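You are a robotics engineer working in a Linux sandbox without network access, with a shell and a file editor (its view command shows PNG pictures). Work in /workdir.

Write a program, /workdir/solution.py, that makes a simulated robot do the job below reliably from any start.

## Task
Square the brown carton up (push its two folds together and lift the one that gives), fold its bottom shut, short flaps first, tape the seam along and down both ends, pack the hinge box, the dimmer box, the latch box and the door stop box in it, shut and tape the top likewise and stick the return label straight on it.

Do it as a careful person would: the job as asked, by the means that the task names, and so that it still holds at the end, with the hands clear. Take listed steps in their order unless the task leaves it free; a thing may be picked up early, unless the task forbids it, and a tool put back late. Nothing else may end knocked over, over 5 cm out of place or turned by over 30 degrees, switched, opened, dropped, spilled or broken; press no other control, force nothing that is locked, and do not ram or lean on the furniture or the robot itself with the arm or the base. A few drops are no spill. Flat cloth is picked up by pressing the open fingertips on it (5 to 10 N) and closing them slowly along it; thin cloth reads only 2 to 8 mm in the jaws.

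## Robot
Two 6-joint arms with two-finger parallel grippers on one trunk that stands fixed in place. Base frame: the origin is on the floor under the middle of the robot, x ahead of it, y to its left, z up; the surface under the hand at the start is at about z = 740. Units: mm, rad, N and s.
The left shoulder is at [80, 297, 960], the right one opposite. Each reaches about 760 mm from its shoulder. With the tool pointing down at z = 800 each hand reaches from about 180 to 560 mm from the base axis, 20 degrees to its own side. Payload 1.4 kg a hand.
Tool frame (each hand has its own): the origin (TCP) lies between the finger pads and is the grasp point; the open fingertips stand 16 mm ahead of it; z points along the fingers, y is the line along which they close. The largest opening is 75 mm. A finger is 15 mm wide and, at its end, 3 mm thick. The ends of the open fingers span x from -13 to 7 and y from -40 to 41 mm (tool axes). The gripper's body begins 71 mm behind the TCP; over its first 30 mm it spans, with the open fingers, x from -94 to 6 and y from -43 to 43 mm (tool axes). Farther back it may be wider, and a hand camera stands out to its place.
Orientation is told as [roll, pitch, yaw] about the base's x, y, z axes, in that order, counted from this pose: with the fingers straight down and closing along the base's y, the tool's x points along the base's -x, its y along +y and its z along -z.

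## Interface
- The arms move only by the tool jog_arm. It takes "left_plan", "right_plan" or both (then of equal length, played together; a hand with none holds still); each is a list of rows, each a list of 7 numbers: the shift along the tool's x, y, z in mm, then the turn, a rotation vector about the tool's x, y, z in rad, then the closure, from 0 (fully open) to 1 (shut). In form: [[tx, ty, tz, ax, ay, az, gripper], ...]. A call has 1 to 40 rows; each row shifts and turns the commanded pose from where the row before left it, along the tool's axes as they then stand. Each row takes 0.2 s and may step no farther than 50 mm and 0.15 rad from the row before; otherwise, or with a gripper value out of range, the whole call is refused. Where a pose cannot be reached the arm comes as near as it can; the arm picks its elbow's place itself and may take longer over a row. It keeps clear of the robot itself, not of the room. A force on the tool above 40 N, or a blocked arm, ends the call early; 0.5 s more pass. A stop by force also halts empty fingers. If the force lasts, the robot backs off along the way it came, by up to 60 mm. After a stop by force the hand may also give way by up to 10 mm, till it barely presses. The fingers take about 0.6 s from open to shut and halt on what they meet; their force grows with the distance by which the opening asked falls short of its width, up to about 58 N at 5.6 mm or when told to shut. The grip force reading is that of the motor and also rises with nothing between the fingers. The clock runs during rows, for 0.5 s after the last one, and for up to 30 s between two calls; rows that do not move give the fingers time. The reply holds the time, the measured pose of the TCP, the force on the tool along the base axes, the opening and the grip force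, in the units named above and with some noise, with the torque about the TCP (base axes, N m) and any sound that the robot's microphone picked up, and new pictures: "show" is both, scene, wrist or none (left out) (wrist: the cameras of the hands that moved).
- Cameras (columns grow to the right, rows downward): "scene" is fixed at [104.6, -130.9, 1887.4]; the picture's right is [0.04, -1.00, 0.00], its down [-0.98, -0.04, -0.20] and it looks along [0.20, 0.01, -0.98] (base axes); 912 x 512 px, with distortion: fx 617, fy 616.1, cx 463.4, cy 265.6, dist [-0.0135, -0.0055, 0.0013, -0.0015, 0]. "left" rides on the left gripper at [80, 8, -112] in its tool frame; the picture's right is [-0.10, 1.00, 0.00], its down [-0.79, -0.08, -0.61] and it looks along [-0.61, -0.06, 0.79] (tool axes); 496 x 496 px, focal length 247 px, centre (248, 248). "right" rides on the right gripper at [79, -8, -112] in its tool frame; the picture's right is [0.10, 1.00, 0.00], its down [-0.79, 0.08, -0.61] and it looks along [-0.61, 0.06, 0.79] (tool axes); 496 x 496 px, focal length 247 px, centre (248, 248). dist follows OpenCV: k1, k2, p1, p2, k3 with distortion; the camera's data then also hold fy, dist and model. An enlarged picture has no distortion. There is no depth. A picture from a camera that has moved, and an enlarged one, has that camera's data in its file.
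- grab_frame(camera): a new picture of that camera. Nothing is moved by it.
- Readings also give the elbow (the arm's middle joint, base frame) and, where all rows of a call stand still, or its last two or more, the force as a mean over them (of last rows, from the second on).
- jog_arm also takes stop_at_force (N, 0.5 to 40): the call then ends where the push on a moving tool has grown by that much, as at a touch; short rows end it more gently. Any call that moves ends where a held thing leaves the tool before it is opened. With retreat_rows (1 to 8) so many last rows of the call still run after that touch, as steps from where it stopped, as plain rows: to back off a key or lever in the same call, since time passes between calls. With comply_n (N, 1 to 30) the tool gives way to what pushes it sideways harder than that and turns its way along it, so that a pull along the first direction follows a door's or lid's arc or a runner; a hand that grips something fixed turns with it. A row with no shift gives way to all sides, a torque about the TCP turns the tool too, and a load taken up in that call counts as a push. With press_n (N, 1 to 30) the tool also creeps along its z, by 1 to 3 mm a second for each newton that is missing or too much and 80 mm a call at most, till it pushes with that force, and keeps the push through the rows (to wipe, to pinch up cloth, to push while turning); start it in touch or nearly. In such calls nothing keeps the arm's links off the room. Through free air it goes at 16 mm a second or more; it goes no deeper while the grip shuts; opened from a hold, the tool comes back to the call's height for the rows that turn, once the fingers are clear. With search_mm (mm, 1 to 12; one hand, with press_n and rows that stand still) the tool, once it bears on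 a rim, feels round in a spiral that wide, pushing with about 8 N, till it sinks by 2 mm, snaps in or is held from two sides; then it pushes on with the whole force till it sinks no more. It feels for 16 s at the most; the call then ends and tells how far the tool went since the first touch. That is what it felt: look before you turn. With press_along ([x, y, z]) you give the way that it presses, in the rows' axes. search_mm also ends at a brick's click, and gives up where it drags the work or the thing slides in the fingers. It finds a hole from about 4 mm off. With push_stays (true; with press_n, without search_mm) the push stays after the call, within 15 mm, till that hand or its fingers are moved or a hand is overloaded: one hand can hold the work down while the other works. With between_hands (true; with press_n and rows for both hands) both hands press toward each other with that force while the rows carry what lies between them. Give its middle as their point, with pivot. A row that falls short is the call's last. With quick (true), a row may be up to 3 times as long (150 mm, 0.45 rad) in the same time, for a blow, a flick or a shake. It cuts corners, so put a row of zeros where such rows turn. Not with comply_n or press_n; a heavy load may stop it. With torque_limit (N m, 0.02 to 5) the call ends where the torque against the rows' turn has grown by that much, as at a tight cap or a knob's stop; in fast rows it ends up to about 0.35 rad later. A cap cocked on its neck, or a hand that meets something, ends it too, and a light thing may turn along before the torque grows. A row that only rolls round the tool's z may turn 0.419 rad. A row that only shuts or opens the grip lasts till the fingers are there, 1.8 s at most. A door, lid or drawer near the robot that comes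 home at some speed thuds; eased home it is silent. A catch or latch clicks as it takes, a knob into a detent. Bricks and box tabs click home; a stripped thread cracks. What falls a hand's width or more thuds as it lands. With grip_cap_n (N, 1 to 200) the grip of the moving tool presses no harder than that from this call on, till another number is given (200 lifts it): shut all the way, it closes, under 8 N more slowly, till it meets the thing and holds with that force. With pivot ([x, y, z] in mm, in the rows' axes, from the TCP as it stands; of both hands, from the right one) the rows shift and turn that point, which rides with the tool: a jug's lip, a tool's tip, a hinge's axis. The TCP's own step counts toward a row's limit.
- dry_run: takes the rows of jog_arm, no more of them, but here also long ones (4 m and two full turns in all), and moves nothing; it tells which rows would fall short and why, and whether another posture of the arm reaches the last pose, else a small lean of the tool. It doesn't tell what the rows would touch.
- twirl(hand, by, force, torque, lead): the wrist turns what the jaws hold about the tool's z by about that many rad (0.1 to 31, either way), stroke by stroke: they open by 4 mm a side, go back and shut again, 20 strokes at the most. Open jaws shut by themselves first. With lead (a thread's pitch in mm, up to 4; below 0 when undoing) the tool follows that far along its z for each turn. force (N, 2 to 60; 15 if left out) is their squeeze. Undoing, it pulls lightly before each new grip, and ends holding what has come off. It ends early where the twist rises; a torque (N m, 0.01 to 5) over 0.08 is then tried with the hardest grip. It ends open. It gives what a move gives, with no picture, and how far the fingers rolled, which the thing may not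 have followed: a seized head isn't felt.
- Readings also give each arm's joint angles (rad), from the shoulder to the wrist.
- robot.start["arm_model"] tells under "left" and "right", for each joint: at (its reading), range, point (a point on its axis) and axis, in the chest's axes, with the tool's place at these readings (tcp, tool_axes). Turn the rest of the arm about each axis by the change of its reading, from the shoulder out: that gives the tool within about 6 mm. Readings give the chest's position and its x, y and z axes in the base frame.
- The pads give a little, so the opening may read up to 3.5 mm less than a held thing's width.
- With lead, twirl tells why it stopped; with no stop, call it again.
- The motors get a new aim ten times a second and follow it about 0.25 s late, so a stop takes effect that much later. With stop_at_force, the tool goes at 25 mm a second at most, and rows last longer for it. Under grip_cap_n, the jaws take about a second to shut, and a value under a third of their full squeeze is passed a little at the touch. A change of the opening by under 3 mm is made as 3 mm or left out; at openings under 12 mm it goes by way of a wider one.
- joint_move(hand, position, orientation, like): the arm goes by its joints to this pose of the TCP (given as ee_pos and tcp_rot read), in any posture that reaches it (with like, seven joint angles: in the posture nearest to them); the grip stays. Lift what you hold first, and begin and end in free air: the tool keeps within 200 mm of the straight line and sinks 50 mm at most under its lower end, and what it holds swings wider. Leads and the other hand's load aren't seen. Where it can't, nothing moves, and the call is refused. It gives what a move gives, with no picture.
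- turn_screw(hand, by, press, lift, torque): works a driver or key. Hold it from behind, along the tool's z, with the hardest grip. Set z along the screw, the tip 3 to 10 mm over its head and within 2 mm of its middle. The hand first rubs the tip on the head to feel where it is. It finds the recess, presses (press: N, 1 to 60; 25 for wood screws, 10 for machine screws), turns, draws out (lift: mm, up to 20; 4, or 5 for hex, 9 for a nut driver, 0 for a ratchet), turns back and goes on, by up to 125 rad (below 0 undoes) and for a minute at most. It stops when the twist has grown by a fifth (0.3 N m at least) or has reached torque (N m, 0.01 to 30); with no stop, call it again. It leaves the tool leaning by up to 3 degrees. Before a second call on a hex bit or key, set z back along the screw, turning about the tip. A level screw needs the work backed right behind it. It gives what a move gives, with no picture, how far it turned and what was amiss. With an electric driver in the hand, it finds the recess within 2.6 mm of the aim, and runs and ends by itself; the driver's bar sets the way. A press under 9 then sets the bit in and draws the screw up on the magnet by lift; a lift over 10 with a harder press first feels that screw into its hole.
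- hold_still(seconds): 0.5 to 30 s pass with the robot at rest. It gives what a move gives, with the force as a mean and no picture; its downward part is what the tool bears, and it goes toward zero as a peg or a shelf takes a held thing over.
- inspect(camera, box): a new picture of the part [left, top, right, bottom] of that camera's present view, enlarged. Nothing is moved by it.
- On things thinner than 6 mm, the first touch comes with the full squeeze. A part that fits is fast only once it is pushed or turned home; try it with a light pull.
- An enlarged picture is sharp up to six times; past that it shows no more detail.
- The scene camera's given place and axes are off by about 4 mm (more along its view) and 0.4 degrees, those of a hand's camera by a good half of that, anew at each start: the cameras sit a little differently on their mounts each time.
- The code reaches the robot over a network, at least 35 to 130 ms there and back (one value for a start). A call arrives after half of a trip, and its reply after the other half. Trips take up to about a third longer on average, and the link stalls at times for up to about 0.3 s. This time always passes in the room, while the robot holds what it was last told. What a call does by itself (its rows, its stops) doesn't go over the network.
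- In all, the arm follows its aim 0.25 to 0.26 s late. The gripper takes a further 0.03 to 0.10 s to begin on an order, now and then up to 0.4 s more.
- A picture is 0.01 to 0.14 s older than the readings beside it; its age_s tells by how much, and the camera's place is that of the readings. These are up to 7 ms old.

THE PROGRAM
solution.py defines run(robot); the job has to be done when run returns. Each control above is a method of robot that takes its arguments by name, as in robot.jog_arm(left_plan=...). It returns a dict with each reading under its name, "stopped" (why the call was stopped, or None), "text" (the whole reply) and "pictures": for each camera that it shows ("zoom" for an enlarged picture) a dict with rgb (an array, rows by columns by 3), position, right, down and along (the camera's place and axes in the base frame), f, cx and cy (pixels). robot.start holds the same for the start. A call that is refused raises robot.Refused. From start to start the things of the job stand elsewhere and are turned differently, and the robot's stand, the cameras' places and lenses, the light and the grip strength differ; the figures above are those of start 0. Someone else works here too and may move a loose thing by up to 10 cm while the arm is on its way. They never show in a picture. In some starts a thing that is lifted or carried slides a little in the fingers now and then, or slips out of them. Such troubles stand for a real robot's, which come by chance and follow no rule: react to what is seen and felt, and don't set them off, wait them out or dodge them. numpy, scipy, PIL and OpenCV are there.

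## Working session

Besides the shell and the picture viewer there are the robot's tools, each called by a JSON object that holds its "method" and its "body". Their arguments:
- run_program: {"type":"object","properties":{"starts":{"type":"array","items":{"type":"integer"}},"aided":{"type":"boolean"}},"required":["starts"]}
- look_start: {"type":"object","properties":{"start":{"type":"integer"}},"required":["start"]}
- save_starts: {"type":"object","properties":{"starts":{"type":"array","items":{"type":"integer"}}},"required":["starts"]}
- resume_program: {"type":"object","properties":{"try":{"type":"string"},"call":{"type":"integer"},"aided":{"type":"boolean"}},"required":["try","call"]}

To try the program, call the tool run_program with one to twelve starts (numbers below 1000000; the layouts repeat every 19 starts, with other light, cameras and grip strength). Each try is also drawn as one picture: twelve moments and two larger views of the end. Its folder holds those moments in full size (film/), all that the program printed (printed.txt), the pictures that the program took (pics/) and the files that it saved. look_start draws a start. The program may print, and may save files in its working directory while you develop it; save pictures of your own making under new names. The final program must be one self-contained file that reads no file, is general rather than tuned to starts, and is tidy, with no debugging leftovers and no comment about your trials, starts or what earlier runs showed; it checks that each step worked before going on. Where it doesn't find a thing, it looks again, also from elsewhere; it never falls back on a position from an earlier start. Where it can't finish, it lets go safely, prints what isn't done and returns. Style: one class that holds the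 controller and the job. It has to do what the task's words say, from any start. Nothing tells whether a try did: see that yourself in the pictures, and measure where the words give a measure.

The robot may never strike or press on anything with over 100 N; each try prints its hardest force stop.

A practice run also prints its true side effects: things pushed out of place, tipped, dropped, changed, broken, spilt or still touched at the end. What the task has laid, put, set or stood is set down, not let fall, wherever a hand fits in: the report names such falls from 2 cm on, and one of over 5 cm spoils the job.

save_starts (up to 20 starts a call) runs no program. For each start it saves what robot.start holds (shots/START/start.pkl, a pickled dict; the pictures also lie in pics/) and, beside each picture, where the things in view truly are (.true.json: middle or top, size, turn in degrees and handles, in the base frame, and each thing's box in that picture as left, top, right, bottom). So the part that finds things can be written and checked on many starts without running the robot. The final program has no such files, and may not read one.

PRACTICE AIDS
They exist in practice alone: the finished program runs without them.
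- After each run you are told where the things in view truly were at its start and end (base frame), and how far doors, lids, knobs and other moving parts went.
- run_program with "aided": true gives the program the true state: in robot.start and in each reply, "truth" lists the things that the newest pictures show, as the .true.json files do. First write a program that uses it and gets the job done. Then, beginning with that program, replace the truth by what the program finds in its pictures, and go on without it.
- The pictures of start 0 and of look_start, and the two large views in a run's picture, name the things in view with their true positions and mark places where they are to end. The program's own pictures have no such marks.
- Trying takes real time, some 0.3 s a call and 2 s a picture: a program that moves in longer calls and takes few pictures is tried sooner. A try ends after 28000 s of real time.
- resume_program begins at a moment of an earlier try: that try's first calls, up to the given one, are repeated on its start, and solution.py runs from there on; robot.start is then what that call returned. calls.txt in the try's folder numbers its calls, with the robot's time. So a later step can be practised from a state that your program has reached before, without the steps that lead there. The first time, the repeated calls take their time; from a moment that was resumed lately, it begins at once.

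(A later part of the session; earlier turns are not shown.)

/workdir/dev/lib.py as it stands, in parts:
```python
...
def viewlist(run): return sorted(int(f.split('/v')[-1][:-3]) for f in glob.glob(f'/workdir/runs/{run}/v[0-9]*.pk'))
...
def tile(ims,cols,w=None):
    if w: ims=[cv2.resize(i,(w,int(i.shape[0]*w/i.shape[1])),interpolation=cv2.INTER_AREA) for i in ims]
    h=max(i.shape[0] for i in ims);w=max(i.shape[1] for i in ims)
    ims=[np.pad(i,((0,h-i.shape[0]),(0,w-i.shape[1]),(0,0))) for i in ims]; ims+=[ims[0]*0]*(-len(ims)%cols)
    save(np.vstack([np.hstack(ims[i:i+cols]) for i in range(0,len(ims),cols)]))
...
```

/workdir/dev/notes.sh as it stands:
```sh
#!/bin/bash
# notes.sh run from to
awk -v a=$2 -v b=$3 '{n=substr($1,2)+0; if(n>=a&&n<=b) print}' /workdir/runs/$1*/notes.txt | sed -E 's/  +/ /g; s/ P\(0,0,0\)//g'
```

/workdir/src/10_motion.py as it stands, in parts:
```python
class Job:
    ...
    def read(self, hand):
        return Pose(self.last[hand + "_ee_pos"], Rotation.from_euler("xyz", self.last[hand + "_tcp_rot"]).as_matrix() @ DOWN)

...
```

{"method": "run_program", "body": {"starts": [24,28,29,31,32,33,34,35,36,37], "aided": true}}

```text
start 24: the program ran to its end; ended at 902 s after 696 calls; force stops 0; side effects: returns back top is still touched; returns front top is still touched; returns gun is still touched; picture: runs/088_start24/film.png
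truly, at the start (base frame, mm): brown carton middle [474.0, 213.0, 742.0], turned -101.0 degrees; hinge box middle [397.0, 406.0, 754.0], turned 146.0 degrees; brown carton inside top [430.0, 221.0, 828.0], turned -101.0 degrees; dimmer box middle [590.0, 495.0, 759.0], turned -67.0 degrees; latch box middle [759.0, 445.0, 756.0], turned 168.0 degrees; door stop box middle [674.0, 348.0, 757.0], turned 130.0 degrees; return label middle [531.0, -358.0, 815.0], turned -101.0 degrees; brown carton back bottom flap middle [350.0, 64.0, 752.0], turned to 0.0 degrees (shut 90.0, open 0.0); brown carton left bottom flap middle [392.0, 264.0, 749.0], turned to 0.0 degrees (shut 90.0, open 0.0); brown carton front bottom flap middle [382.0, 230.0, 742.0], turned to 0.0 degrees (shut 90.0, open 0.0); brown carton back wall middle [442.0, 46.0, 752.0], turned to 178.0 degrees (shut 90.0, open 0.0); brown carton left wall middle [481.0, 247.0, 749.0], turned to 2.0 degrees (shut 90.0, open 0.0); brown carton back top flap middle [534.0, 28.0, 752.0], turned to 0.0 degrees (shut 90.0, open 0.0); brown carton left top flap middle [569.0, 230.0, 749.0], turned to 0.0 degrees (shut 90.0, open 0.0); brown carton front top flap middle [566.0, 195.0, 742.0], turned to 0.0 degrees (shut 90.0, open 0.0); red tape gun middle [512.0, -191.0, 769.0], turned -2.0 degrees
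truly, at the end (base frame, mm): brown carton middle [502.0, 103.0, 792.0], turned -31.0 degrees; return label middle [541.0, -350.0, 815.0], turned -108.0 degrees; brown carton left top flap middle [390.0, 70.0, 839.0], turned to 90.0 degrees (shut 90.0, open 0.0); brown carton left wall middle [353.0, 92.0, 792.0], turned to 89.2 degrees (shut 90.0, open 0.0); red tape gun middle [646.0, -33.0, 960.0], turned 46.0 degrees; brown carton back top flap middle [435.0, -9.0, 843.0], turned to 90.3 degrees (shut 90.0, open 0.0); brown carton front top flap middle [479.0, 67.0, 843.0], turned to 90.3 degrees (shut 90.0, open 0.0); brown carton back wall middle [413.0, -46.0, 792.0], turned to 90.8 degrees (shut 90.0, open 0.0); brown carton right top flap middle [524.0, -13.0, 839.0], turned to 90.0 degrees (shut 90.0, open 0.0); brown carton right wall middle [561.0, -35.0, 792.0], turned to 89.2 degrees (shut 90.0, open 0.0); leaflet middle [878.0, 82.0, 873.0], turned -99.0 degrees; label feeder middle [566.0, -358.0, 777.0], turned -108.0 degrees
truly, parts that move: brown carton back bottom flap turns from 90 (shut) to 0 (open) degrees: 0 at the start, -17.3 to 90.3 on the way, 90 at the end; brown carton left bottom flap turns from 90 (shut) to 0 (open) degrees: 0 at the start, 0 to 142.6 on the way, 89.7 at the end; brown carton front bottom flap turns from 90 (shut) to 0 (open) degrees: 0 at the start, -24.6 to 90.3 on the way, 90 at the end; brown carton back wall turns from 90 (shut) to 0 (open) degrees: 178 at the start, 45 to 178 on the way, 90.8 at the end; brown carton left wall turns from 90 (shut) to 0 (open) degrees: 2 at the start, 2 to 135 on the way, 89.2 at the end; brown carton back top flap turns from 90 (shut) to 0 (open) degrees: 0 at the start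, -17.9 to 90.3 on the way, 90.3 at the end; brown carton left top flap turns from 90 (shut) to 0 (open) degrees: 0 at the start, -0.7 to 131.4 on the way, 90 at the end; brown carton front top flap turns from 90 (shut) to 0 (open) degrees: 0 at the start, -12 to 90.3 on the way, 90.3 at the end
  dimmer box moved 64.1 #416
  !! room left -1.6 call 527
  !! room left -3.1 call 528
  !! room left -3.0 call 529
  !! room left -2.9 call 530
  !! room left -3.2 call 531
  !! room left -3.2 call 532
  !! room left -4.1 call 533
  dimmer box moved 10.7 #594
  [696] the gun is not seen in the hand
FAILED in taped1 #696 IndexError('tuple index out of range') [('repeat', 1275), ('seal', 1901), ('tape', 1845), ('find_held', 2430)]

start 28: the program ran to its end; ended at 688 s after 508 calls; force stops 0; side effects: none; picture: runs/088_start28/film.png
truly, at the start (base frame, mm): brown carton middle [420.0, 145.0, 742.0], turned -73.0 degrees; hinge box middle [354.0, 449.0, 754.0], turned -154.0 degrees; brown carton inside top [378.0, 132.0, 828.0], turned -73.0 degrees; dimmer box middle [634.0, 457.0, 759.0], turned -34.0 degrees; latch box middle [480.0, 369.0, 756.0], turned -67.0 degrees; door stop box middle [673.0, 332.0, 757.0], turned -54.0 degrees; return label middle [523.0, -399.0, 815.0], turned -73.0 degrees; brown carton back bottom flap middle [380.0, -45.0, 752.0], turned to 0.0 degrees (shut 90.0, open 0.0); brown carton front bottom flap middle [330.0, 118.0, 742.0], turned to 0.0 degrees (shut 90.0, open 0.0); brown carton right bottom flap middle [393.0, -77.0, 745.0], turned to -0.0 degrees (shut 90.0, open 0.0); brown carton left bottom flap middle [324.0, 152.0, 749.0], turned to 0.0 degrees (shut 90.0, open 0.0); brown carton back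 wall middle [469.0, -18.0, 752.0], turned to 178.0 degrees (shut 90.0, open 0.0); brown carton right wall middle [480.0, -52.0, 745.0], turned to 2.0 degrees (shut 90.0, open 0.0); brown carton left wall middle [410.0, 178.0, 749.0], turned to 2.0 degrees (shut 90.0, open 0.0); brown carton back top flap middle [559.0, 9.0, 752.0], turned to 0.0 degrees (shut 90.0, open 0.0); brown carton front top flap middle [510.0, 172.0, 742.0], turned to 0.0 degrees (shut 90.0, open 0.0)
truly, at the end (base frame, mm): brown carton middle [427.0, -74.0, 876.0], turned -34.0 degrees; hinge box middle [354.0, 449.0, 754.0], turned -154.0 degrees; dimmer box middle [634.0, 457.0, 759.0], turned -34.0 degrees; latch box middle [480.0, 369.0, 756.0], turned -67.0 degrees; door stop box middle [673.0, 332.0, 757.0], turned -54.0 degrees; return label middle [523.0, -398.0, 815.0], turned -73.0 degrees; brown carton left bottom flap middle [411.0, 40.0, 924.0], turned to 88.7 degrees (shut 90.0, open 0.0); brown carton left wall middle [375.0, 65.0, 876.0], turned to 88.3 degrees (shut 90.0, open 0.0); brown carton back bottom flap middle [508.0, 39.0, 953.0], turned to 53.2 degrees (shut 90.0, open 0.0); brown carton front bottom flap middle [446.0, -45.0, 953.0], turned to 53.3 degrees (shut 90.0, open 0.0); brown carton back wall middle [527.0, 68.0, 876.0], turned to 91.7 degrees (shut 90.0, open 0.0); brown carton left top flap middle [375.0, 65.0, 787.0], turned to 0.0 degrees (shut 90.0, open 0.0); brown carton front top flap middle [427.0, -74.0, 783.0], turned to 0.1 degrees (shut 90.0, open 0.0); brown carton right bottom flap middle [543.0, -46.0, 924.0], turned to 88.7 degrees (shut 90.0, open 0.0); brown carton back top flap middle [527.0, 68.0, 783.0], turned to -0.0 degrees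 (shut 90.0, open 0.0); brown carton right wall middle [578.0, -70.0, 876.0], turned to 88.3 degrees (shut 90.0, open 0.0)
truly, parts that move: brown carton back bottom flap turns from 90 (shut) to 0 (open) degrees: 0 at the start, -16.4 to 90.3 on the way, 53.2 at the end; brown carton front bottom flap turns from 90 (shut) to 0 (open) degrees: 0 at the start, -25 to 90.3 on the way, 53.3 at the end; brown carton right bottom flap turns from 90 (shut) to 0 (open) degrees: -0 at the start, -0 to 133 on the way, 88.7 at the end; brown carton left bottom flap turns from 90 (shut) to 0 (open) degrees: 0 at the start, -0.6 to 143.4 on the way, 88.7 at the end; brown carton back wall turns from 90 (shut) to 0 (open) degrees: 178 at the start, 45 to 178 on the way, 91.7 at the end; brown carton right wall turns from 90 (shut) to 0 (open) degrees: 2 at the start, 2 to 135 on the way, 88.3 at the end; brown carton left wall turns from 90 (shut) to 0 (open) degrees: 2 at the start, 2 to 135 on the way, 88.3 at the end; brown carton back top flap turns from 90 (shut) to 0 (open) degrees: 0 at the start, -2.1 to 0.2 on the way, -0 at the end
  gun moved 13.7 #122
  [234] STOP stopped in row 12 (right hand): the held thing left the tool; the commanded pose is now th
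While shutting and taping, the right arm was stopped on its way.
  search #253 gun False sc12 
  [254] the gun is not to be seen
While shutting and taping, the gun is not to be seen.
  search #302 gun False sc6 
  [303] the gun is not to be seen
While taking the tape gun, the gun is not to be seen.
  search #320 gun False sc8 
  [321] the gun is not to be seen
While taking the tape gun, the gun is not to be seen.
  search #338 gun False sc8 
  [339] the gun is not to be seen
While taking the tape gun, the gun is not to be seen.
  search #356 gun False sc6 
  [357] the gun is not to be seen
While taking the tape gun, the gun is not to be seen.
  search #374 gun False sc8 
  [375] the gun is not to be seen
While taking the tape gun, the gun is not to be seen.
While shutting and taping, taking the tape gun did not succeed.
  search #425 gun False sc9 
  [426] the gun is not to be seen
While taking the tape gun, the gun is not to be seen.
  search #443 gun False sc8 
  [444] the gun is not to be seen
While taking the tape gun, the gun is not to be seen.
  search #461 gun False sc8 
  [462] the gun is not to be seen
While taking the tape gun, the gun is not to be seen.
  search #479 gun False sc8 
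  [480] the gun is not to be seen
While taking the tape gun, the gun is not to be seen.
  search #497 gun False sc7 
  [498] the gun is not to be seen
While taking the tape gun, the gun is not to be seen.
While shutting and taping, taking the tape gun did not succeed.
FAILED in taped0 #508 Failed('shutting and taping did not succeed') [('repeat', 1279)]

start 29: the program ran to its end; ended at 1160 s after 878 calls; force stops 0; side effects: none; picture: runs/088_start29/film.png
truly, at the start (base frame, mm): brown carton middle [394.0, 79.0, 742.0], turned -97.0 degrees; hinge box middle [274.0, 328.0, 754.0], turned -75.0 degrees; brown carton inside top [350.0, 84.0, 828.0], turned -97.0 degrees; dimmer box middle [655.0, 389.0, 759.0], turned 29.0 degrees; latch box middle [368.0, 403.0, 756.0], turned 176.0 degrees; door stop box middle [484.0, 336.0, 757.0], turned -56.0 degrees; return label middle [558.0, -428.0, 815.0], turned -101.0 degrees; label feeder middle [583.0, -433.0, 777.0], turned -101.0 degrees; red tape gun middle [516.0, -232.0, 769.0], turned 5.0 degrees; brown carton right wall middle [371.0, -125.0, 745.0], turned to 2.0 degrees (shut 90.0, open 0.0); brown carton right bottom flap middle [281.0, -114.0, 745.0], turned to -0.0 degrees (shut 90.0, open 0.0); brown carton right top flap middle [460.0, -135.0, 745.0], turned to -0.0 degrees (shut 90.0, open 0.0); brown carton back wall middle [375.0, -90.0, 752.0], turned to 178.0 degrees (shut 90.0, open 0.0); brown carton back bottom flap middle [282.0, -79.0, 752.0], turned to 0.0 degrees (shut 90.0, open 0.0); brown carton back top flap middle [468.0, -101.0, 752.0], turned to 0.0 degrees (shut 90.0, open 0.0)
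truly, at the end (base frame, mm): brown carton middle [440.0, 54.0, 792.0], turned 6.0 degrees; return label middle [454.0, -76.0, 845.0], turned -83.0 degrees; brown carton back top flap middle [457.0, -76.0, 843.0], turned to 90.2 degrees (shut 90.0, open 0.0); brown carton left top flap middle [373.0, -41.0, 839.0], turned to 89.9 degrees (shut 90.0, open 0.0); brown carton back wall middle [462.0, -119.0, 792.0], turned to 90.8 degrees (shut 90.0, open 0.0); brown carton left wall middle [330.0, -46.0, 792.0], turned to 89.2 degrees (shut 90.0, open 0.0); brown carton front top flap middle [445.0, 11.0, 843.0], turned to 90.2 degrees (shut 90.0, open 0.0); red tape gun middle [521.0, -232.0, 769.0], turned 6.0 degrees; brown carton right top flap middle [529.0, -24.0, 839.0], turned to 89.9 degrees (shut 90.0, open 0.0); label feeder middle [583.0, -433.0, 777.0], turned -101.0 degrees; brown carton right wall middle [572.0, -19.0, 792.0], turned to 89.2 degrees (shut 90.0, open 0.0)
truly, parts that move: brown carton right wall turns from 90 (shut) to 0 (open) degrees: 2 at the start, 2 to 135 on the way, 89.2 at the end; brown carton right bottom flap turns from 90 (shut) to 0 (open) degrees: -0 at the start, -0.5 to 127.7 on the way, 89.7 at the end; brown carton right top flap turns from 90 (shut) to 0 (open) degrees: -0 at the start, -2.1 to 133.3 on the way, 89.9 at the end; brown carton back wall turns from 90 (shut) to 0 (open) degrees: 178 at the start, 45 to 178 on the way, 90.8 at the end; brown carton back bottom flap turns from 90 (shut) to 0 (open) degrees: 0 at the start, -15.9 to 90.3 on the way, 90 at the end; brown carton back top flap turns from 90 (shut) to 0 (open) degrees: 0 at the start, -17.3 to 90.3 on the way, 90.2 at the end; brown carton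 left bottom flap turns from 90 (shut) to 0 (open) degrees: 0 at the start, 0 to 136.8 on the way, 89.7 at the end; brown carton left wall turns from 90 (shut) to 0 (open) degrees: 2 at the start, 2 to 135 on the way, 89.2 at the end
  gun moved 10.5 #300
DONE label #878

start 31: the program ran to its end; ended at 1496 s after 1122 calls; force stops 0; side effects: none; picture: runs/088_start31/film.png
truly, at the start (base frame, mm): brown carton middle [405.0, 134.0, 742.0], turned -94.0 degrees; hinge box middle [249.0, 319.0, 754.0], turned -92.0 degrees; brown carton inside top [360.0, 137.0, 828.0], turned -94.0 degrees; dimmer box middle [339.0, 334.0, 759.0], turned -106.0 degrees; latch box middle [455.0, 304.0, 756.0], turned -171.0 degrees; door stop box middle [622.0, 338.0, 757.0], turned 82.0 degrees; return label middle [547.0, -427.0, 815.0], turned -80.0 degrees; brown carton back bottom flap middle [300.0, -29.0, 752.0], turned to 0.0 degrees (shut 90.0, open 0.0); brown carton right bottom flap middle [301.0, -64.0, 745.0], turned to -0.0 degrees (shut 90.0, open 0.0); brown carton back wall middle [393.0, -36.0, 752.0], turned to 178.0 degrees (shut 90.0, open 0.0); brown carton right wall middle [391.0, -71.0, 745.0], turned to 2.0 degrees (shut 90.0, open 0.0); brown carton left bottom flap middle [318.0, 175.0, 749.0], turned to 0.0 degrees (shut 90.0, open 0.0); brown carton front bottom flap middle [311.0, 140.0, 742.0], turned to 0.0 degrees (shut 90.0, open 0.0); brown carton left wall middle [407.0, 169.0, 749.0], turned to 2.0 degrees (shut 90.0, open 0.0); brown carton back top flap middle [487.0, -42.0, 752.0], turned to 0.0 degrees (shut 90.0, open 0.0); brown carton right top flap middle [481.0, -77.0, 745.0], turned to -0.0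 degrees (shut 90.0, open 0.0)
truly, at the end (base frame, mm): brown carton middle [501.0, 72.0, 792.0], turned -31.0 degrees; return label middle [547.0, -427.0, 815.0], turned -80.0 degrees; red tape gun middle [378.0, -314.0, 769.0], turned 51.0 degrees; label feeder middle [573.0, -422.0, 777.0], turned -80.0 degrees; brown carton left top flap middle [390.0, 39.0, 839.0], turned to 90.0 degrees (shut 90.0, open 0.0); brown carton left wall middle [353.0, 60.0, 792.0], turned to 89.0 degrees (shut 90.0, open 0.0); brown carton right top flap middle [524.0, -45.0, 839.0], turned to 90.0 degrees (shut 90.0, open 0.0); brown carton right wall middle [561.0, -67.0, 792.0], turned to 89.0 degrees (shut 90.0, open 0.0); brown carton back wall middle [413.0, -78.0, 792.0], turned to 91.0 degrees (shut 90.0, open 0.0); brown carton back top flap middle [435.0, -41.0, 843.0], turned to 90.2 degrees (shut 90.0, open 0.0); brown carton front top flap middle [478.0, 35.0, 843.0], turned to 90.2 degrees (shut 90.0, open 0.0); brown carton right bottom flap middle [524.0, -45.0, 745.0], turned to 89.7 degrees (shut 90.0, open 0.0); leaflet middle [783.0, 19.0, 873.0], turned -94.0 degrees
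truly, parts that move: brown carton back bottom flap turns from 90 (shut) to 0 (open) degrees: 0 at the start, -16.8 to 90.3 on the way, 90 at the end; brown carton right bottom flap turns from 90 (shut) to 0 (open) degrees: -0 at the start, -0.4 to 133.5 on the way, 89.7 at the end; brown carton back wall turns from 90 (shut) to 0 (open) degrees: 178 at the start, 45 to 178 on the way, 91 at the end; brown carton right wall turns from 90 (shut) to 0 (open) degrees: 2 at the start, 2 to 135 on the way, 89 at the end; brown carton left bottom flap turns from 90 (shut) to 0 (open) degrees: 0 at the start, 0 to 140.6 on the way, 89.7 at the end; brown carton front bottom flap turns from 90 (shut) to 0 (open) degrees: 0 at the start, -25 to 90.3 on the way, 90 at the end; brown carton left wall turns from 90 (shut) to 0 (open) degrees: 2 at the start, 2 to 135 on the way, 89 at the end; brown carton back top flap turns from 90 (shut) to 0 (open) degrees: 0 at the start, -18.3 to 90.3 on the way, 90.2 at the end
  [38] the latch box was missed
While making room, the latch box was missed.
  latch box moved 64.3 #46
  gun moved 8.7 #156
  [319] the tape gun was held back
While shutting and taping, the tape gun was held back.
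  hinge box moved 13.1 #672
  [822] the tape gun was held back
While shutting and taping, the tape gun was held back.
  [913] the tape gun was held back
While shutting and taping, the tape gun was held back.
  [1005] the tape gun was held back
While shutting and taping, the tape gun was held back.
  [1098] the tape gun was held back
While shutting and taping, the tape gun was held back.
FAILED in taped1 #1122 Failed('shutting and taping did not succeed') [('repeat', 1279)]

start 32: the program ran to its end; ended at 1122 s after 845 calls; force stops 0; side effects: none; picture: runs/088_start32/film.png
truly, at the start (base frame, mm): brown carton middle [424.0, 59.0, 742.0], turned -86.0 degrees; hinge box middle [300.0, 309.0, 754.0], turned 86.0 degrees; brown carton inside top [380.0, 56.0, 828.0], turned -86.0 degrees; dimmer box middle [612.0, 132.0, 759.0], turned 130.0 degrees; latch box middle [483.0, 252.0, 756.0], turned 34.0 degrees; door stop box middle [603.0, 367.0, 757.0], turned 108.0 degrees; return label middle [563.0, -457.0, 815.0], turned -86.0 degrees; brown carton back bottom flap middle [343.0, -118.0, 752.0], turned to 0.0 degrees (shut 90.0, open 0.0); brown carton front bottom flap middle [330.0, 52.0, 742.0], turned to 0.0 degrees (shut 90.0, open 0.0); brown carton back wall middle [437.0, -111.0, 752.0], turned to 178.0 degrees (shut 90.0, open 0.0); brown carton left bottom flap middle [332.0, 87.0, 749.0], turned to 0.0 degrees (shut 90.0, open 0.0); brown carton left wall middle [421.0, 94.0, 749.0], turned to 2.0 degrees (shut 90.0, open 0.0); brown carton back top flap middle [530.0, -104.0, 752.0], turned to 0.0 degrees (shut 90.0, open 0.0); brown carton front top flap middle [518.0, 66.0, 742.0], turned to 0.0 degrees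 (shut 90.0, open 0.0); brown carton left top flap middle [511.0, 101.0, 749.0], turned to 0.0 degrees (shut 90.0, open 0.0); red tape gun middle [472.0, -330.0, 769.0], turned 6.0 degrees
truly, at the end (base frame, mm): brown carton middle [442.0, 65.0, 792.0], turned 8.0 degrees; return label middle [458.0, -67.0, 845.0], turned -81.0 degrees; brown carton back top flap middle [462.0, -64.0, 843.0], turned to 90.2 degrees (shut 90.0, open 0.0); brown carton left top flap middle [377.0, -30.0, 839.0], turned to 89.9 degrees (shut 90.0, open 0.0); brown carton back wall middle [467.0, -106.0, 792.0], turned to 90.8 degrees (shut 90.0, open 0.0); red tape gun middle [476.0, -331.0, 769.0], turned 6.0 degrees; brown carton left wall middle [334.0, -37.0, 792.0], turned to 89.2 degrees (shut 90.0, open 0.0); brown carton front top flap middle [448.0, 23.0, 843.0], turned to 90.2 degrees (shut 90.0, open 0.0); brown carton right top flap middle [533.0, -11.0, 839.0], turned to 89.9 degrees (shut 90.0, open 0.0); label feeder middle [589.0, -455.0, 777.0], turned -86.0 degrees; brown carton right wall middle [576.0, -5.0, 792.0], turned to 89.2 degrees (shut 90.0, open 0.0)
truly, parts that move: brown carton back bottom flap turns from 90 (shut) to 0 (open) degrees: 0 at the start, -15.9 to 90.3 on the way, 90 at the end; brown carton front bottom flap turns from 90 (shut) to 0 (open) degrees: 0 at the start, -25 to 90.3 on the way, 90 at the end; brown carton back wall turns from 90 (shut) to 0 (open) degrees: 178 at the start, 45 to 178 on the way, 90.8 at the end; brown carton left bottom flap turns from 90 (shut) to 0 (open) degrees: 0 at the start, 0 to 131.8 on the way, 89.7 at the end; brown carton left wall turns from 90 (shut) to 0 (open) degrees: 2 at the start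, 2 to 105.2 on the way, 89.2 at the end; brown carton back top flap turns from 90 (shut) to 0 (open) degrees: 0 at the start, -17.5 to 90.3 on the way, 90.2 at the end; brown carton front top flap turns from 90 (shut) to 0 (open) degrees: 0 at the start, -11.9 to 90.3 on the way, 90.2 at the end; brown carton left top flap turns from 90 (shut) to 0 (open) degrees: 0 at the start, -1.4 to 125 on the way, 89.9 at the end
  held #277 gun [-1.4 -0.6  2.   1.2 -0.3  0.4] 30.1
DONE label #845

start 33: the program ran to its end; ended at 1084 s after 807 calls; force stops 0; side effects: none; picture: runs/088_start33/film.png
truly, at the start (base frame, mm): brown carton middle [443.0, 131.0, 742.0], turned -82.0 degrees; hinge box middle [277.0, 312.0, 754.0], turned -115.0 degrees; brown carton inside top [399.0, 124.0, 828.0], turned -82.0 degrees; dimmer box middle [262.0, 446.0, 759.0], turned 176.0 degrees; latch box middle [388.0, 374.0, 756.0], turned 89.0 degrees; door stop box middle [537.0, 406.0, 757.0], turned 36.0 degrees; return label middle [380.0, -447.0, 815.0], turned -71.0 degrees; brown carton back bottom flap middle [375.0, -51.0, 752.0], turned to 0.0 degrees (shut 90.0, open 0.0); brown carton right bottom flap middle [384.0, -85.0, 745.0], turned to -0.0 degrees (shut 90.0, open 0.0); brown carton front bottom flap middle [350.0, 117.0, 742.0], turned to 0.0 degrees (shut 90.0, open 0.0); brown carton left bottom flap middle [349.0, 152.0, 749.0], turned to 0.0 degrees (shut 90.0, open 0.0); brown carton back wall middle [468.0, -37.0, 752.0], turned to 178.0 degrees (shut 90.0, open 0.0); brown carton left wall middle [438.0, 166.0, 749.0], turned to 2.0 degrees (shut 90.0, open 0.0); brown carton left top flap middle [527.0, 179.0, 749.0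], turned to 0.0 degrees (shut 90.0, open 0.0); red tape gun middle [402.0, -263.0, 769.0], turned -3.0 degrees; brown carton back top flap middle [561.0, -23.0, 752.0], turned to 0.0 degrees (shut 90.0, open 0.0)
truly, at the end (base frame, mm): brown carton middle [437.0, 78.0, 792.0], turned 8.0 degrees; return label middle [459.0, -52.0, 845.0], turned -81.0 degrees; brown carton left top flap middle [373.0, -19.0, 839.0], turned to 90.0 degrees (shut 90.0, open 0.0); brown carton back top flap middle [458.0, -51.0, 843.0], turned to 90.2 degrees (shut 90.0, open 0.0); brown carton left wall middle [330.0, -26.0, 792.0], turned to 89.2 degrees (shut 90.0, open 0.0); brown carton back wall middle [465.0, -93.0, 792.0], turned to 90.8 degrees (shut 90.0, open 0.0); brown carton front top flap middle [443.0, 35.0, 843.0], turned to 90.2 degrees (shut 90.0, open 0.0); red tape gun middle [406.0, -263.0, 769.0], turned -3.0 degrees; brown carton right top flap middle [529.0, 3.0, 839.0], turned to 90.0 degrees (shut 90.0, open 0.0); brown carton back bottom flap middle [458.0, -51.0, 742.0], turned to 90.0 degrees (shut 90.0, open 0.0); label feeder middle [405.0, -439.0, 777.0], turned -71.0 degrees; brown carton right wall middle [571.0, 10.0, 792.0], turned to 89.2 degrees (shut 90.0, open 0.0)
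truly, parts that move: brown carton back bottom flap turns from 90 (shut) to 0 (open) degrees: 0 at the start, -15.9 to 90.3 on the way, 90 at the end; brown carton right bottom flap turns from 90 (shut) to 0 (open) degrees: -0 at the start, -0.1 to 128.7 on the way, 89.7 at the end; brown carton front bottom flap turns from 90 (shut) to 0 (open) degrees: 0 at the start, -25.1 to 90.3 on the way, 90 at the end; brown carton left bottom flap turns from 90 (shut) to 0 (open) degrees: 0 at the start, 0 to 141.9 on the way, 89.7 at the end; brown carton back wall turns from 90 (shut) to 0 (open) degrees: 178 at the start, 45 to 178 on the way, 90.8 at the end; brown carton left wall turns from 90 (shut) to 0 (open) degrees: 2 at the start, 2 to 135 on the way, 89.2 at the end; brown carton left top flap turns from 90 (shut) to 0 (open) degrees: 0 at the start, -0.9 to 130.3 on the way, 90 at the end; brown carton back top flap turns from 90 (shut) to 0 (open) degrees: 0 at the start, -18.5 to 90.3 on the way, 90.2 at the end
  search #23 door stop box True sc60 (21,-28,-4)
 carton #33 (448,109,5) sq2 sc75 err(2,-22,-3,0) (0,0,0,0) (0,0,0,0)
 carton #95 (442,114,6) sq81 sc44 err(3,-21,-3,0) (0,0,0,0) (0,0,0,0)
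  search #433 dimmer box True sc36 (9,-32,-3)
  dimmer box moved 14.6 #433
  search #522 hinge box True sc61 (5,-32,-3)
  hinge box moved 14.7 #522
  search #538 dimmer box False sc54 
  [539] the dimmer box is not to be seen
  gun moved 8.5 #707
DONE label #807

start 34: the program ran to its end; ended at 434 s after 296 calls; force stops 0; side effects: none; picture: runs/088_start34/film.png
truly, at the start (base frame, mm): hinge box middle [397.0, 365.0, 754.0], turned -91.0 degrees; brown carton inside top [461.0, 145.0, 828.0], turned -90.0 degrees; dimmer box middle [484.0, 365.0, 759.0], turned -92.0 degrees; latch box middle [571.0, 364.0, 756.0], turned -88.0 degrees; door stop box middle [715.0, 397.0, 757.0], turned 93.0 degrees; return label middle [603.0, -381.0, 815.0], turned -90.0 degrees; brown carton back bottom flap middle [411.0, -25.0, 752.0], turned to 0.0 degrees (shut 90.0, open 0.0); brown carton back wall middle [505.0, -25.0, 752.0], turned to 178.0 degrees (shut 90.0, open 0.0); brown carton front bottom flap middle [412.0, 145.0, 742.0], turned to 0.0 degrees (shut 90.0, open 0.0); brown carton left bottom flap middle [416.0, 180.0, 749.0], turned to 0.0 degrees (shut 90.0, open 0.0); red tape gun middle [523.0, -246.0, 769.0], turned 2.0 degrees; brown carton back top flap middle [599.0, -26.0, 752.0], turned to 0.0 degrees (shut 90.0, open 0.0); brown carton left wall middle [506.0, 180.0, 749.0], turned to 2.0 degrees (shut 90.0, open 0.0); brown carton front top flap middle [600.0, 144.0, 742.0], turned to 0.0 degrees (shut 90.0, open 0.0)
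truly, at the end (base frame, mm): brown carton middle [450.0, -80.0, 876.0], turned -33.0 degrees; hinge box middle [397.0, 365.0, 754.0], turned -91.0 degrees; brown carton inside top [496.0, -7.0, 921.0], turned -33.0 degrees; dimmer box middle [484.0, 365.0, 759.0], turned -92.0 degrees; latch box middle [571.0, 364.0, 756.0], turned -88.0 degrees; door stop box middle [715.0, 397.0, 757.0], turned 93.0 degrees; return label middle [604.0, -381.0, 815.0], turned -91.0 degrees; brown carton front bottom flap middle [468.0, -51.0, 953.0], turned to 53.3 degrees (shut 90.0, open 0.0); brown carton left wall middle [396.0, 57.0, 876.0], turned to 87.7 degrees (shut 90.0, open 0.0); brown carton left bottom flap middle [432.0, 32.0, 924.0], turned to 88.9 degrees (shut 90.0, open 0.0); brown carton back bottom flap middle [530.0, 33.0, 953.0], turned to 53.3 degrees (shut 90.0, open 0.0); brown carton right bottom flap middle [566.0, -50.0, 924.0], turned to 88.9 degrees (shut 90.0, open 0.0); brown carton back wall middle [548.0, 62.0, 876.0], turned to 92.3 degrees (shut 90.0, open 0.0); brown carton front top flap middle [450.0, -80.0, 783.0], turned to -0.1 degrees (shut 90.0, open 0.0); brown carton left top flap middle [396.0, 57.0, 787.0], turned to 0.0 degrees (shut 90.0, open 0.0); brown carton right wall middle [602.0, -74.0, 876.0], turned to 87.7 degrees (shut 90.0, open 0.0)
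truly, parts that move: brown carton back bottom flap turns from 90 (shut) to 0 (open) degrees: 0 at the start, -16.4 to 90.3 on the way, 53.3 at the end; brown carton back wall turns from 90 (shut) to 0 (open) degrees: 178 at the start, 45 to 178 on the way, 92.3 at the end; brown carton front bottom flap turns from 90 (shut) to 0 (open) degrees: 0 at the start, -23.9 to 90.3 on the way, 53.3 at the end; brown carton left bottom flap turns from 90 (shut) to 0 (open) degrees: 0 at the start, 0 to 139.6 on the way, 88.9 at the end; brown carton back top flap turns from 90 (shut) to 0 (open) degrees: 0 at the start, -0.9 to 2.8 on the way, 2.2 at the end; brown carton left wall turns from 90 (shut) to 0 (open) degrees: 2 at the start, 2 to 135 on the way, 87.7 at the end; brown carton front top flap turns from 90 (shut) to 0 (open) degrees: 0 at the start, -0.1 to 4.4 on the way, -0.1 at the end; brown carton left top flap turns from 90 (shut) to 0 (open) degrees: 0 at the start, 0 to 0 on the way, 0 at the end
  [230] STOP stopped in row 9 (right hand): the held thing left the tool; the commanded pose is now the
While shutting and taping, the right arm was stopped on its way.
  gun moved 137.1 #240
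  [264] the left hand was held back
While shutting and taping, the left hand was held back.
  [276] a flap was missed
While shutting and taping, a flap was missed.
  [288] a flap was missed
While shutting and taping, a flap was missed.
FAILED in taped0 #296 Failed('shutting and taping did not succeed') [('repeat', 1279)]

start 35: the program ran to its end; ended at 1018 s after 807 calls; force stops 0; side effects: none; picture: runs/088_start35/film.png
truly, at the start (base frame, mm): hinge box middle [262.0, 372.0, 754.0], turned -76.0 degrees; brown carton inside top [374.0, 134.0, 828.0], turned -84.0 degrees; dimmer box middle [367.0, 340.0, 759.0], turned -88.0 degrees; latch box middle [456.0, 361.0, 756.0], turned -104.0 degrees; door stop box middle [537.0, 331.0, 757.0], turned 77.0 degrees; return label middle [325.0, -447.0, 815.0], turned -115.0 degrees; brown carton back bottom flap middle [342.0, -40.0, 752.0], turned to 0.0 degrees (shut 90.0, open 0.0); brown carton right bottom flap middle [350.0, -75.0, 745.0], turned to -0.0 degrees (shut 90.0, open 0.0); brown carton back wall middle [435.0, -31.0, 752.0], turned to 178.0 degrees (shut 90.0, open 0.0); brown carton right wall middle [439.0, -66.0, 745.0], turned to 2.0 degrees (shut 90.0, open 0.0); brown carton front bottom flap middle [325.0, 129.0, 742.0], turned to 0.0 degrees (shut 90.0, open 0.0); brown carton left bottom flap middle [325.0, 164.0, 749.0], turned to 0.0 degrees (shut 90.0, open 0.0); brown carton left wall middle [415.0, 173.0, 749.0], turned to 2.0 degrees (shut 90.0, open 0.0); brown carton back top flap middle [529.0, -22.0, 752.0], turned to 0.0 degrees (shut 90.0, open 0.0); brown carton right top flap middle [529.0, -57.0, 745.0], turned to -0.0 degrees (shut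 90.0, open 0.0); red tape gun middle [405.0, -279.0, 769.0], turned -11.0 degrees
truly, at the end (base frame, mm): brown carton middle [456.0, 62.0, 792.0], turned 6.0 degrees; return label middle [481.0, -67.0, 845.0], turned -84.0 degrees; brown carton left top flap middle [387.0, -32.0, 839.0], turned to 90.0 degrees (shut 90.0, open 0.0); brown carton left wall middle [344.0, -37.0, 792.0], turned to 89.1 degrees (shut 90.0, open 0.0); brown carton back top flap middle [471.0, -68.0, 843.0], turned to 90.2 degrees (shut 90.0, open 0.0); brown carton back wall middle [475.0, -111.0, 792.0], turned to 90.9 degrees (shut 90.0, open 0.0); brown carton front top flap middle [460.0, 19.0, 843.0], turned to 90.2 degrees (shut 90.0, open 0.0); red tape gun middle [410.0, -278.0, 769.0], turned -11.0 degrees; brown carton left bottom flap middle [387.0, -32.0, 745.0], turned to 89.7 degrees (shut 90.0, open 0.0); brown carton right top flap middle [544.0, -17.0, 839.0], turned to 90.0 degrees (shut 90.0, open 0.0); brown carton back bottom flap middle [471.0, -68.0, 742.0], turned to 90.0 degrees (shut 90.0, open 0.0); label feeder middle [348.0, -458.0, 777.0], turned -115.0 degrees; brown carton right wall middle [587.0, -13.0, 792.0], turned to 89.1 degrees (shut 90.0, open 0.0)
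truly, parts that move: brown carton back bottom flap turns from 90 (shut) to 0 (open) degrees: 0 at the start, -16.9 to 90.3 on the way, 90 at the end; brown carton right bottom flap turns from 90 (shut) to 0 (open) degrees: -0 at the start, -0.4 to 133.3 on the way, 89.7 at the end; brown carton back wall turns from 90 (shut) to 0 (open) degrees: 178 at the start, 45 to 178 on the way, 90.9 at the end; brown carton right wall turns from 90 (shut) to 0 (open) degrees: 2 at the start, 2 to 135 on the way, 89.1 at the end; brown carton front bottom flap turns from 90 (shut) to 0 (open) degrees: 0 at the start, -24.7 to 90.3 on the way, 90 at the end; brown carton left bottom flap turns from 90 (shut) to 0 (open) degrees: 0 at the start, -0.1 to 141.6 on the way, 89.7 at the end; brown carton left wall turns from 90 (shut) to 0 (open) degrees: 2 at the start, 2 to 135 on the way, 89.1 at the end; brown carton back top flap turns from 90 (shut) to 0 (open) degrees: 0 at the start, -16.9 to 90.3 on the way, 90.2 at the end
  [362] SHORT , approached as far as the arm can: row 1 (row 1: the arm can't take that pose from this posture; short by 0.0 mm and 0.052 rad)
right joint
  hinge box moved 95.0 #381
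  dimmer box moved 17.9 #445
  dimmer box moved 16.8 #536
DONE label #807

start 36: the program ran to its end; ended at 1085 s after 828 calls; force stops 0; side effects: none; picture: runs/088_start36/film.png
truly, at the start (base frame, mm): brown carton middle [451.0, 72.0, 742.0], turned -82.0 degrees; hinge box middle [363.0, 297.0, 754.0], turned 87.0 degrees; brown carton inside top [407.0, 65.0, 828.0], turned -82.0 degrees; dimmer box middle [371.0, 443.0, 759.0], turned 97.0 degrees; latch box middle [559.0, 368.0, 756.0], turned 10.0 degrees; door stop box middle [737.0, 332.0, 757.0], turned -80.0 degrees; return label middle [535.0, -480.0, 815.0], turned -90.0 degrees; brown carton back bottom flap middle [382.0, -110.0, 752.0], turned to 0.0 degrees (shut 90.0, open 0.0); brown carton front bottom flap middle [358.0, 58.0, 742.0], turned to 0.0 degrees (shut 90.0, open 0.0); brown carton left bottom flap middle [357.0, 94.0, 749.0], turned to 0.0 degrees (shut 90.0, open 0.0); brown carton back wall middle [475.0, -96.0, 752.0], turned to 178.0 degrees (shut 90.0, open 0.0); brown carton left wall middle [446.0, 106.0, 749.0], turned to 2.0 degrees (shut 90.0, open 0.0); red tape gun middle [432.0, -290.0, 769.0], turned 4.0 degrees; brown carton back top flap middle [568.0, -83.0, 752.0], turned to 0.0 degrees (shut 90.0, open 0.0); brown carton front top flap middle [544.0, 85.0, 742.0], turned to 0.0 degrees (shut 90.0, open 0.0); brown carton left top flap middle [535.0, 119.0, 749.0], turned to 0.0 degrees (shut 90.0, open 0.0)
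truly, at the end (base frame, mm): brown carton middle [441.0, 52.0, 792.0], turned 3.0 degrees; return label middle [452.0, -78.0, 845.0], turned -87.0 degrees; brown carton back top flap middle [451.0, -79.0, 843.0], turned to 90.2 degrees (shut 90.0, open 0.0); red tape gun middle [443.0, -293.0, 769.0], turned 4.0 degrees; brown carton left top flap middle [369.0, -39.0, 839.0], turned to 89.9 degrees (shut 90.0, open 0.0); brown carton back wall middle [453.0, -122.0, 792.0], turned to 90.8 degrees (shut 90.0, open 0.0); brown carton left wall middle [326.0, -42.0, 792.0], turned to 89.2 degrees (shut 90.0, open 0.0); brown carton front top flap middle [444.0, 8.0, 843.0], turned to 90.1 degrees (shut 90.0, open 0.0); brown carton right top flap middle [526.0, -31.0, 839.0], turned to 89.9 degrees (shut 90.0, open 0.0); brown carton left bottom flap middle [369.0, -39.0, 745.0], turned to 89.7 degrees (shut 90.0, open 0.0); brown carton front bottom flap middle [444.0, 8.0, 742.0], turned to 90.0 degrees (shut 90.0, open 0.0); label feeder middle [561.0, -480.0, 777.0], turned -90.0 degrees; brown carton right wall middle [569.0, -28.0, 792.0], turned to 89.2 degrees (shut 90.0, open 0.0)
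truly, parts that move: brown carton back bottom flap turns from 90 (shut) to 0 (open) degrees: 0 at the start, -16.1 to 90.3 on the way, 90 at the end; brown carton front bottom flap turns from 90 (shut) to 0 (open) degrees: 0 at the start, -21.8 to 90.3 on the way, 90 at the end; brown carton left bottom flap turns from 90 (shut) to 0 (open) degrees: 0 at the start, 0 to 137.5 on the way, 89.7 at the end; brown carton back wall turns from 90 (shut) to 0 (open) degrees: 178 at the start, 45 to 178 on the way, 90.8 at the end; brown carton left wall turns from 90 (shut) to 0 (open) degrees: 2 at the start, 2 to 112.1 on the way, 89.2 at the end; brown carton back top flap turns from 90 (shut) to 0 (open) degrees: 0 at the start, -16.6 to 90.3 on the way, 90.2 at the end; brown carton front top flap turns from 90 (shut) to 0 (open) degrees: 0 at the start, -14 to 90.3 on the way, 90.1 at the end; brown carton left top flap turns from 90 (shut) to 0 (open) degrees: 0 at the start, -0.5 to 130.2 on the way, 89.9 at the end
  held #234 gun [-2.1  0.1 -1.3  0.2 -3.4  0.5] 35.7
  door stop box moved 11.8 #497
  held #664 gun [-0.9 -0.2 -0.4  0.8 -2.6  0.5] 35.9
  gun moved 10.6 #766
DONE label #828

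start 37: the program ran to its end; ended at 90 s after 56 calls; force stops 0; side effects: none; picture: runs/088_start37/film.png
truly, at the start (base frame, mm): hinge box middle [347.0, 65.0, 754.0], turned -134.0 degrees; brown carton inside top [243.0, -140.0, 828.0], turned -133.0 degrees; dimmer box middle [461.0, -278.0, 759.0], turned -146.0 degrees; latch box middle [417.0, 6.0, 756.0], turned -101.0 degrees; door stop box middle [578.0, -145.0, 757.0], turned 43.0 degrees; return label middle [-12.0, -621.0, 815.0], turned -133.0 degrees; brown carton left top flap middle [365.0, -207.0, 749.0], turned to 0.0 degrees (shut 90.0, open 0.0); brown carton front top flap middle [344.0, -235.0, 742.0], turned to 0.0 degrees (shut 90.0, open 0.0); leaflet middle [475.0, -476.0, 873.0], turned -133.0 degrees; brown carton back top flap middle [228.0, -359.0, 752.0], turned to 0.0 degrees (shut 90.0, open 0.0); brown carton left wall middle [300.0, -145.0, 749.0], turned to 2.0 degrees (shut 90.0, open 0.0); brown carton back wall middle [159.0, -295.0, 752.0], turned to 178.0 degrees (shut 90.0, open 0.0); brown carton left bottom flap middle [235.0, -84.0, 749.0], turned to 0.0 degrees (shut 90.0, open 0.0); brown carton front bottom flap middle [208.0, -107.0, 742.0], turned to 0.0 degrees (shut 90.0, open 0.0); brown carton back bottom flap middle [91.0, -230.0, 752.0], turned to 0.0 degrees (shut 90.0, open 0.0); red tape gun middle [21.0, -468.0, 769.0], turned -41.0 degrees
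truly, at the end (base frame, mm): brown carton middle [276.0, -171.0, 742.0], turned -133.0 degrees; hinge box middle [347.0, 65.0, 754.0], turned -134.0 degrees; brown carton inside top [243.0, -140.0, 828.0], turned -133.0 degrees; dimmer box middle [461.0, -278.0, 759.0], turned -146.0 degrees; latch box middle [417.0, 6.0, 756.0], turned -101.0 degrees; door stop box middle [578.0, -145.0, 757.0], turned 43.0 degrees; return label middle [-12.0, -621.0, 815.0], turned -133.0 degrees; brown carton left top flap middle [365.0, -207.0, 749.0], turned to 0.0 degrees (shut 90.0, open 0.0); brown carton front top flap middle [344.0, -235.0, 742.0], turned to 0.0 degrees (shut 90.0, open 0.0); brown carton left wall middle [300.0, -145.0, 749.0], turned to 2.0 degrees (shut 90.0, open 0.0); brown carton back top flap middle [228.0, -359.0, 752.0], turned to 0.0 degrees (shut 90.0, open 0.0); brown carton left bottom flap middle [235.0, -84.0, 749.0], turned to 0.0 degrees (shut 90.0, open 0.0); brown carton front bottom flap middle [208.0, -107.0, 742.0], turned to 0.0 degrees (shut 90.0, open 0.0); brown carton back wall middle [159.0, -295.0, 752.0], turned to 178.0 degrees (shut 90.0, open 0.0); leaflet middle [475.0, -476.0, 873.0], turned -133.0 degrees; brown carton back bottom flap middle [91.0, -230.0, 752.0], turned to 0.0 degrees (shut 90.0, open 0.0)
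truly, parts that move: brown carton left top flap turns from 90 (shut) to 0 (open) degrees: 0 at the start, 0 to 0 on the way, 0 at the end; brown carton front top flap turns from 90 (shut) to 0 (open) degrees: 0 at the start, 0 to 0 on the way, 0 at the end; brown carton back top flap turns from 90 (shut) to 0 (open) degrees: 0 at the start, 0 to 0 on the way, 0 at the end; brown carton left wall turns from 90 (shut) to 0 (open) degrees: 2 at the start, 2 to 2 on the way, 2 at the end; brown carton back wall turns from 90 (shut) to 0 (open) degrees: 178 at the start, 178 to 178 on the way, 178 at the end; brown carton left bottom flap turns from 90 (shut) to 0 (open) degrees: 0 at the start, 0 to 0 on the way, 0 at the end; brown carton front bottom flap turns from 90 (shut) to 0 (open) degrees: 0 at the start, 0 to 0 on the way, 0 at the end; brown carton back bottom flap turns from 90 (shut) to 0 (open) degrees: 0 at the start, 0 to 0 on the way, 0 at the end
  search #23 leaflet False sc24 
  search #32 gun False sc-10 
  search #40 gun False sc-12 
  search #48 gun False sc-12 
  search #56 gun False sc-13 
  [56] the gun is not to be seen
FAILED in cal #56 Failed('the gun is not to be seen') [('find_all', 2422), ('find_all', 1124), ('need', 2291), ('need', 736)]
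```

```bash
cd /workdir && dev/notes.sh 088_start31 308 319 | cut -c1-150; dev/notes.sh 088_start31 816 822 | cut -c1-150; echo; dev/notes.sh 088_start24 684 696 | cut -c1-150;  dev/notes.sh 088_start24 520 533 | cut -c1-100; python3 - <<'EOF'
exec(open('dev/lib.py').read())
ims=[cv2.imread(f'runs/088_start24/v{n:03d}.png')[...,::-1] for n in viewlist('088_start24') if 693<=n<=695]+[cv2.imread('runs/088_start31/n821.png')[...,::-1]]
tile([cv2.resize(i,None,fx=400/i.shape[0],fy=400/i.shape[0]) for i in ims],2)
EOF
```

```text
#308 roll 134.5 67.2 [ 0.5 134.9 66.1] |l e(0,0,-3) P(0,-1,-16) w0 |r e(0,1,-1) P(0,0,1) w22
#309 roll 140.5 56.2 [ 0.4 140. 59.1] |l e(0,0,-3) P(0,-1,-16) w0 |r e(1,0,3) P(0,0,1) w22
#310 roll 140.5 40 [ 3.3 140.1 46.3] |l e(0,0,-3) P(0,-1,-16) w0 |r e(2,3,6) P(0,0,1) w22
#311 roll 136.5 40 [ 3.4 138.7 46.4] |l e(0,0,-3) P(0,-1,-16) w0 |r e(0,4,6) w22
#312 roll 132.5 40 [ 3.2 136. 46.1] |l e(0,0,-3) P(0,-1,-16) w0 |r e(-1,5,6) P(3,-1,-1) w22
#313 roll 131.5 40 [ 3.2 133.2 46.6] |l e(0,1,-4) P(-2,0,-16) w0 |r e(0,4,7) P(5,-2,-1) w22
#314 roll 131.5 40 [ 3.1 132.4 46.9] |l e(0,1,-4) P(-2,0,-16) w0 |r e(1,3,7) P(7,-3,-2) w22
#315 roll 131.5 32 [ 5.1 133. 46.3] |l e(0,1,-4) P(-2,0,-16) w0 |r e(1,5,14) P(6,-3,-3) w22
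#316 roll 131.5 24 [ 10.5 133.7 45.3] |l e(0,2,-4) P(-2,0,-16) w0 |r e(4,10,21) P(7,-2,-5) w22
#317 roll 131.5 15 [ 16.6 134.4 43.9] |l e(0,2,-4) P(-2,0,-16) w0 |r e(7,16,29) P(7,-2,-6) w22
#318 roll 131.5 8 [ 19.9 135. 43.1] |l e(0,2,-4) P(-2,-1,-16) w0 |r e(8,19,35) P(6,-2,-7) w22
#318 TROUBLE the tape gun was held back |l e(0,2,-4) P(-2,-1,-16) w0 |r e(8,19,35) P(6,-2,-7) w22 Bbf=90 Btf=3 fbf=90 lbf=90 lw=87 rbf=90 (406,-82,876
#816 roll 131.5 40 [ 2.9 134.7 45.5] |l e(-1,0,-5) P(-2,1,-16) w0 |r e(-1,4,6) P(5,-3,0) w22
#817 roll 131.5 40 [ 2.4 134.1 45.3] |l e(-1,0,-5) P(-2,1,-16) w0 |r e(-1,3,5) P(6,-3,-1) w22
#818 roll 131.5 32 [ 4.9 135.1 44.6] |l e(-1,0,-5) P(-2,1,-16) w0 |r e(0,6,13) P(6,-3,-2) w22
#819 roll 131.5 24 [ 11.5 135.1 43.8] |l e(-1,0,-5) P(-2,1,-16) w0 |r e(3,12,20) P(6,-2,-4) w22
#820 roll 131.5 15 [ 16.7 136.1 42. ] |l e(-1,0,-5) P(-2,1,-16) w0 |r e(5,17,27) P(7,-2,-6) w22
#821 roll 131.5 8 [ 22.1 137.4 40.7] |l e(-1,0,-5) P(-1,1,-16) w0 |r e(7,22,33) P(6,-2,-7) w22
#821 TROUBLE the tape gun was held back |l e(-1,0,-5) P(-1,1,-16) w0 |r e(7,22,33) P(6,-2,-7) w22 Bbf=90 Btf=90 fbf=90 ftf=90 lbf=89 ltf=90 lw=89 rtf=

#685 search gun 0 [ 421.8 -222.1 59.6] 72.4 |l e(-6,5,-3) P(0,0,-18) w46 |r e(0,0,-2) w55
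#691 carton 0 [451. 31.7 59.2 90. ] 78.3 |l e(-6,5,-3) P(0,0,-18) w46 |r e(1,2,-2) w21
#691 carton #691 (451,32,59) sq90 sc78 err(-1,7,1,-1) (90,90,90,90) (90,90,90,90)
#691 seam 1 -0.5 34.4 |l e(-6,5,-3) P(0,0,-18) w46 |r e(1,2,-2) w21
#695 held [ 2.5 2.7 0.8 -0.8 10.3 2.8] -18.4 |l e(-6,5,-3) P(0,0,-18) w46 |r e(-6,-3,-15) w14
#695 TROUBLE the gun is not seen in the hand |l e(-6,5,-3) P(0,0,-18) w46 |r e(-6,-3,-15) w14 Bbf=90 Btf=90 fbf=90 ftf=90 lbf=89 ltf=90 lw=89 (502,103
#522 carton 0 [410.1 85.9 -79.4 90.4] 64.4 |l e(1,2,1) w75 |r e(1,-1,-2) w75
#522 carton #522 (410,86,-79) sq90 sc64 err(0,-2,1,-2) (1,-2,-3,1) (90,90,90,90)
#522 shift latch box [417.1 430. 740. ] 20.0 9.8 |l e(1,2,1) w75 |r e(1,-1,-2) w75
#526 search latch box 0 [760.6 447.2 -10.7] 49.6 |l e(0,2,-2) w61 |r e(1,-1,-2) w75
```

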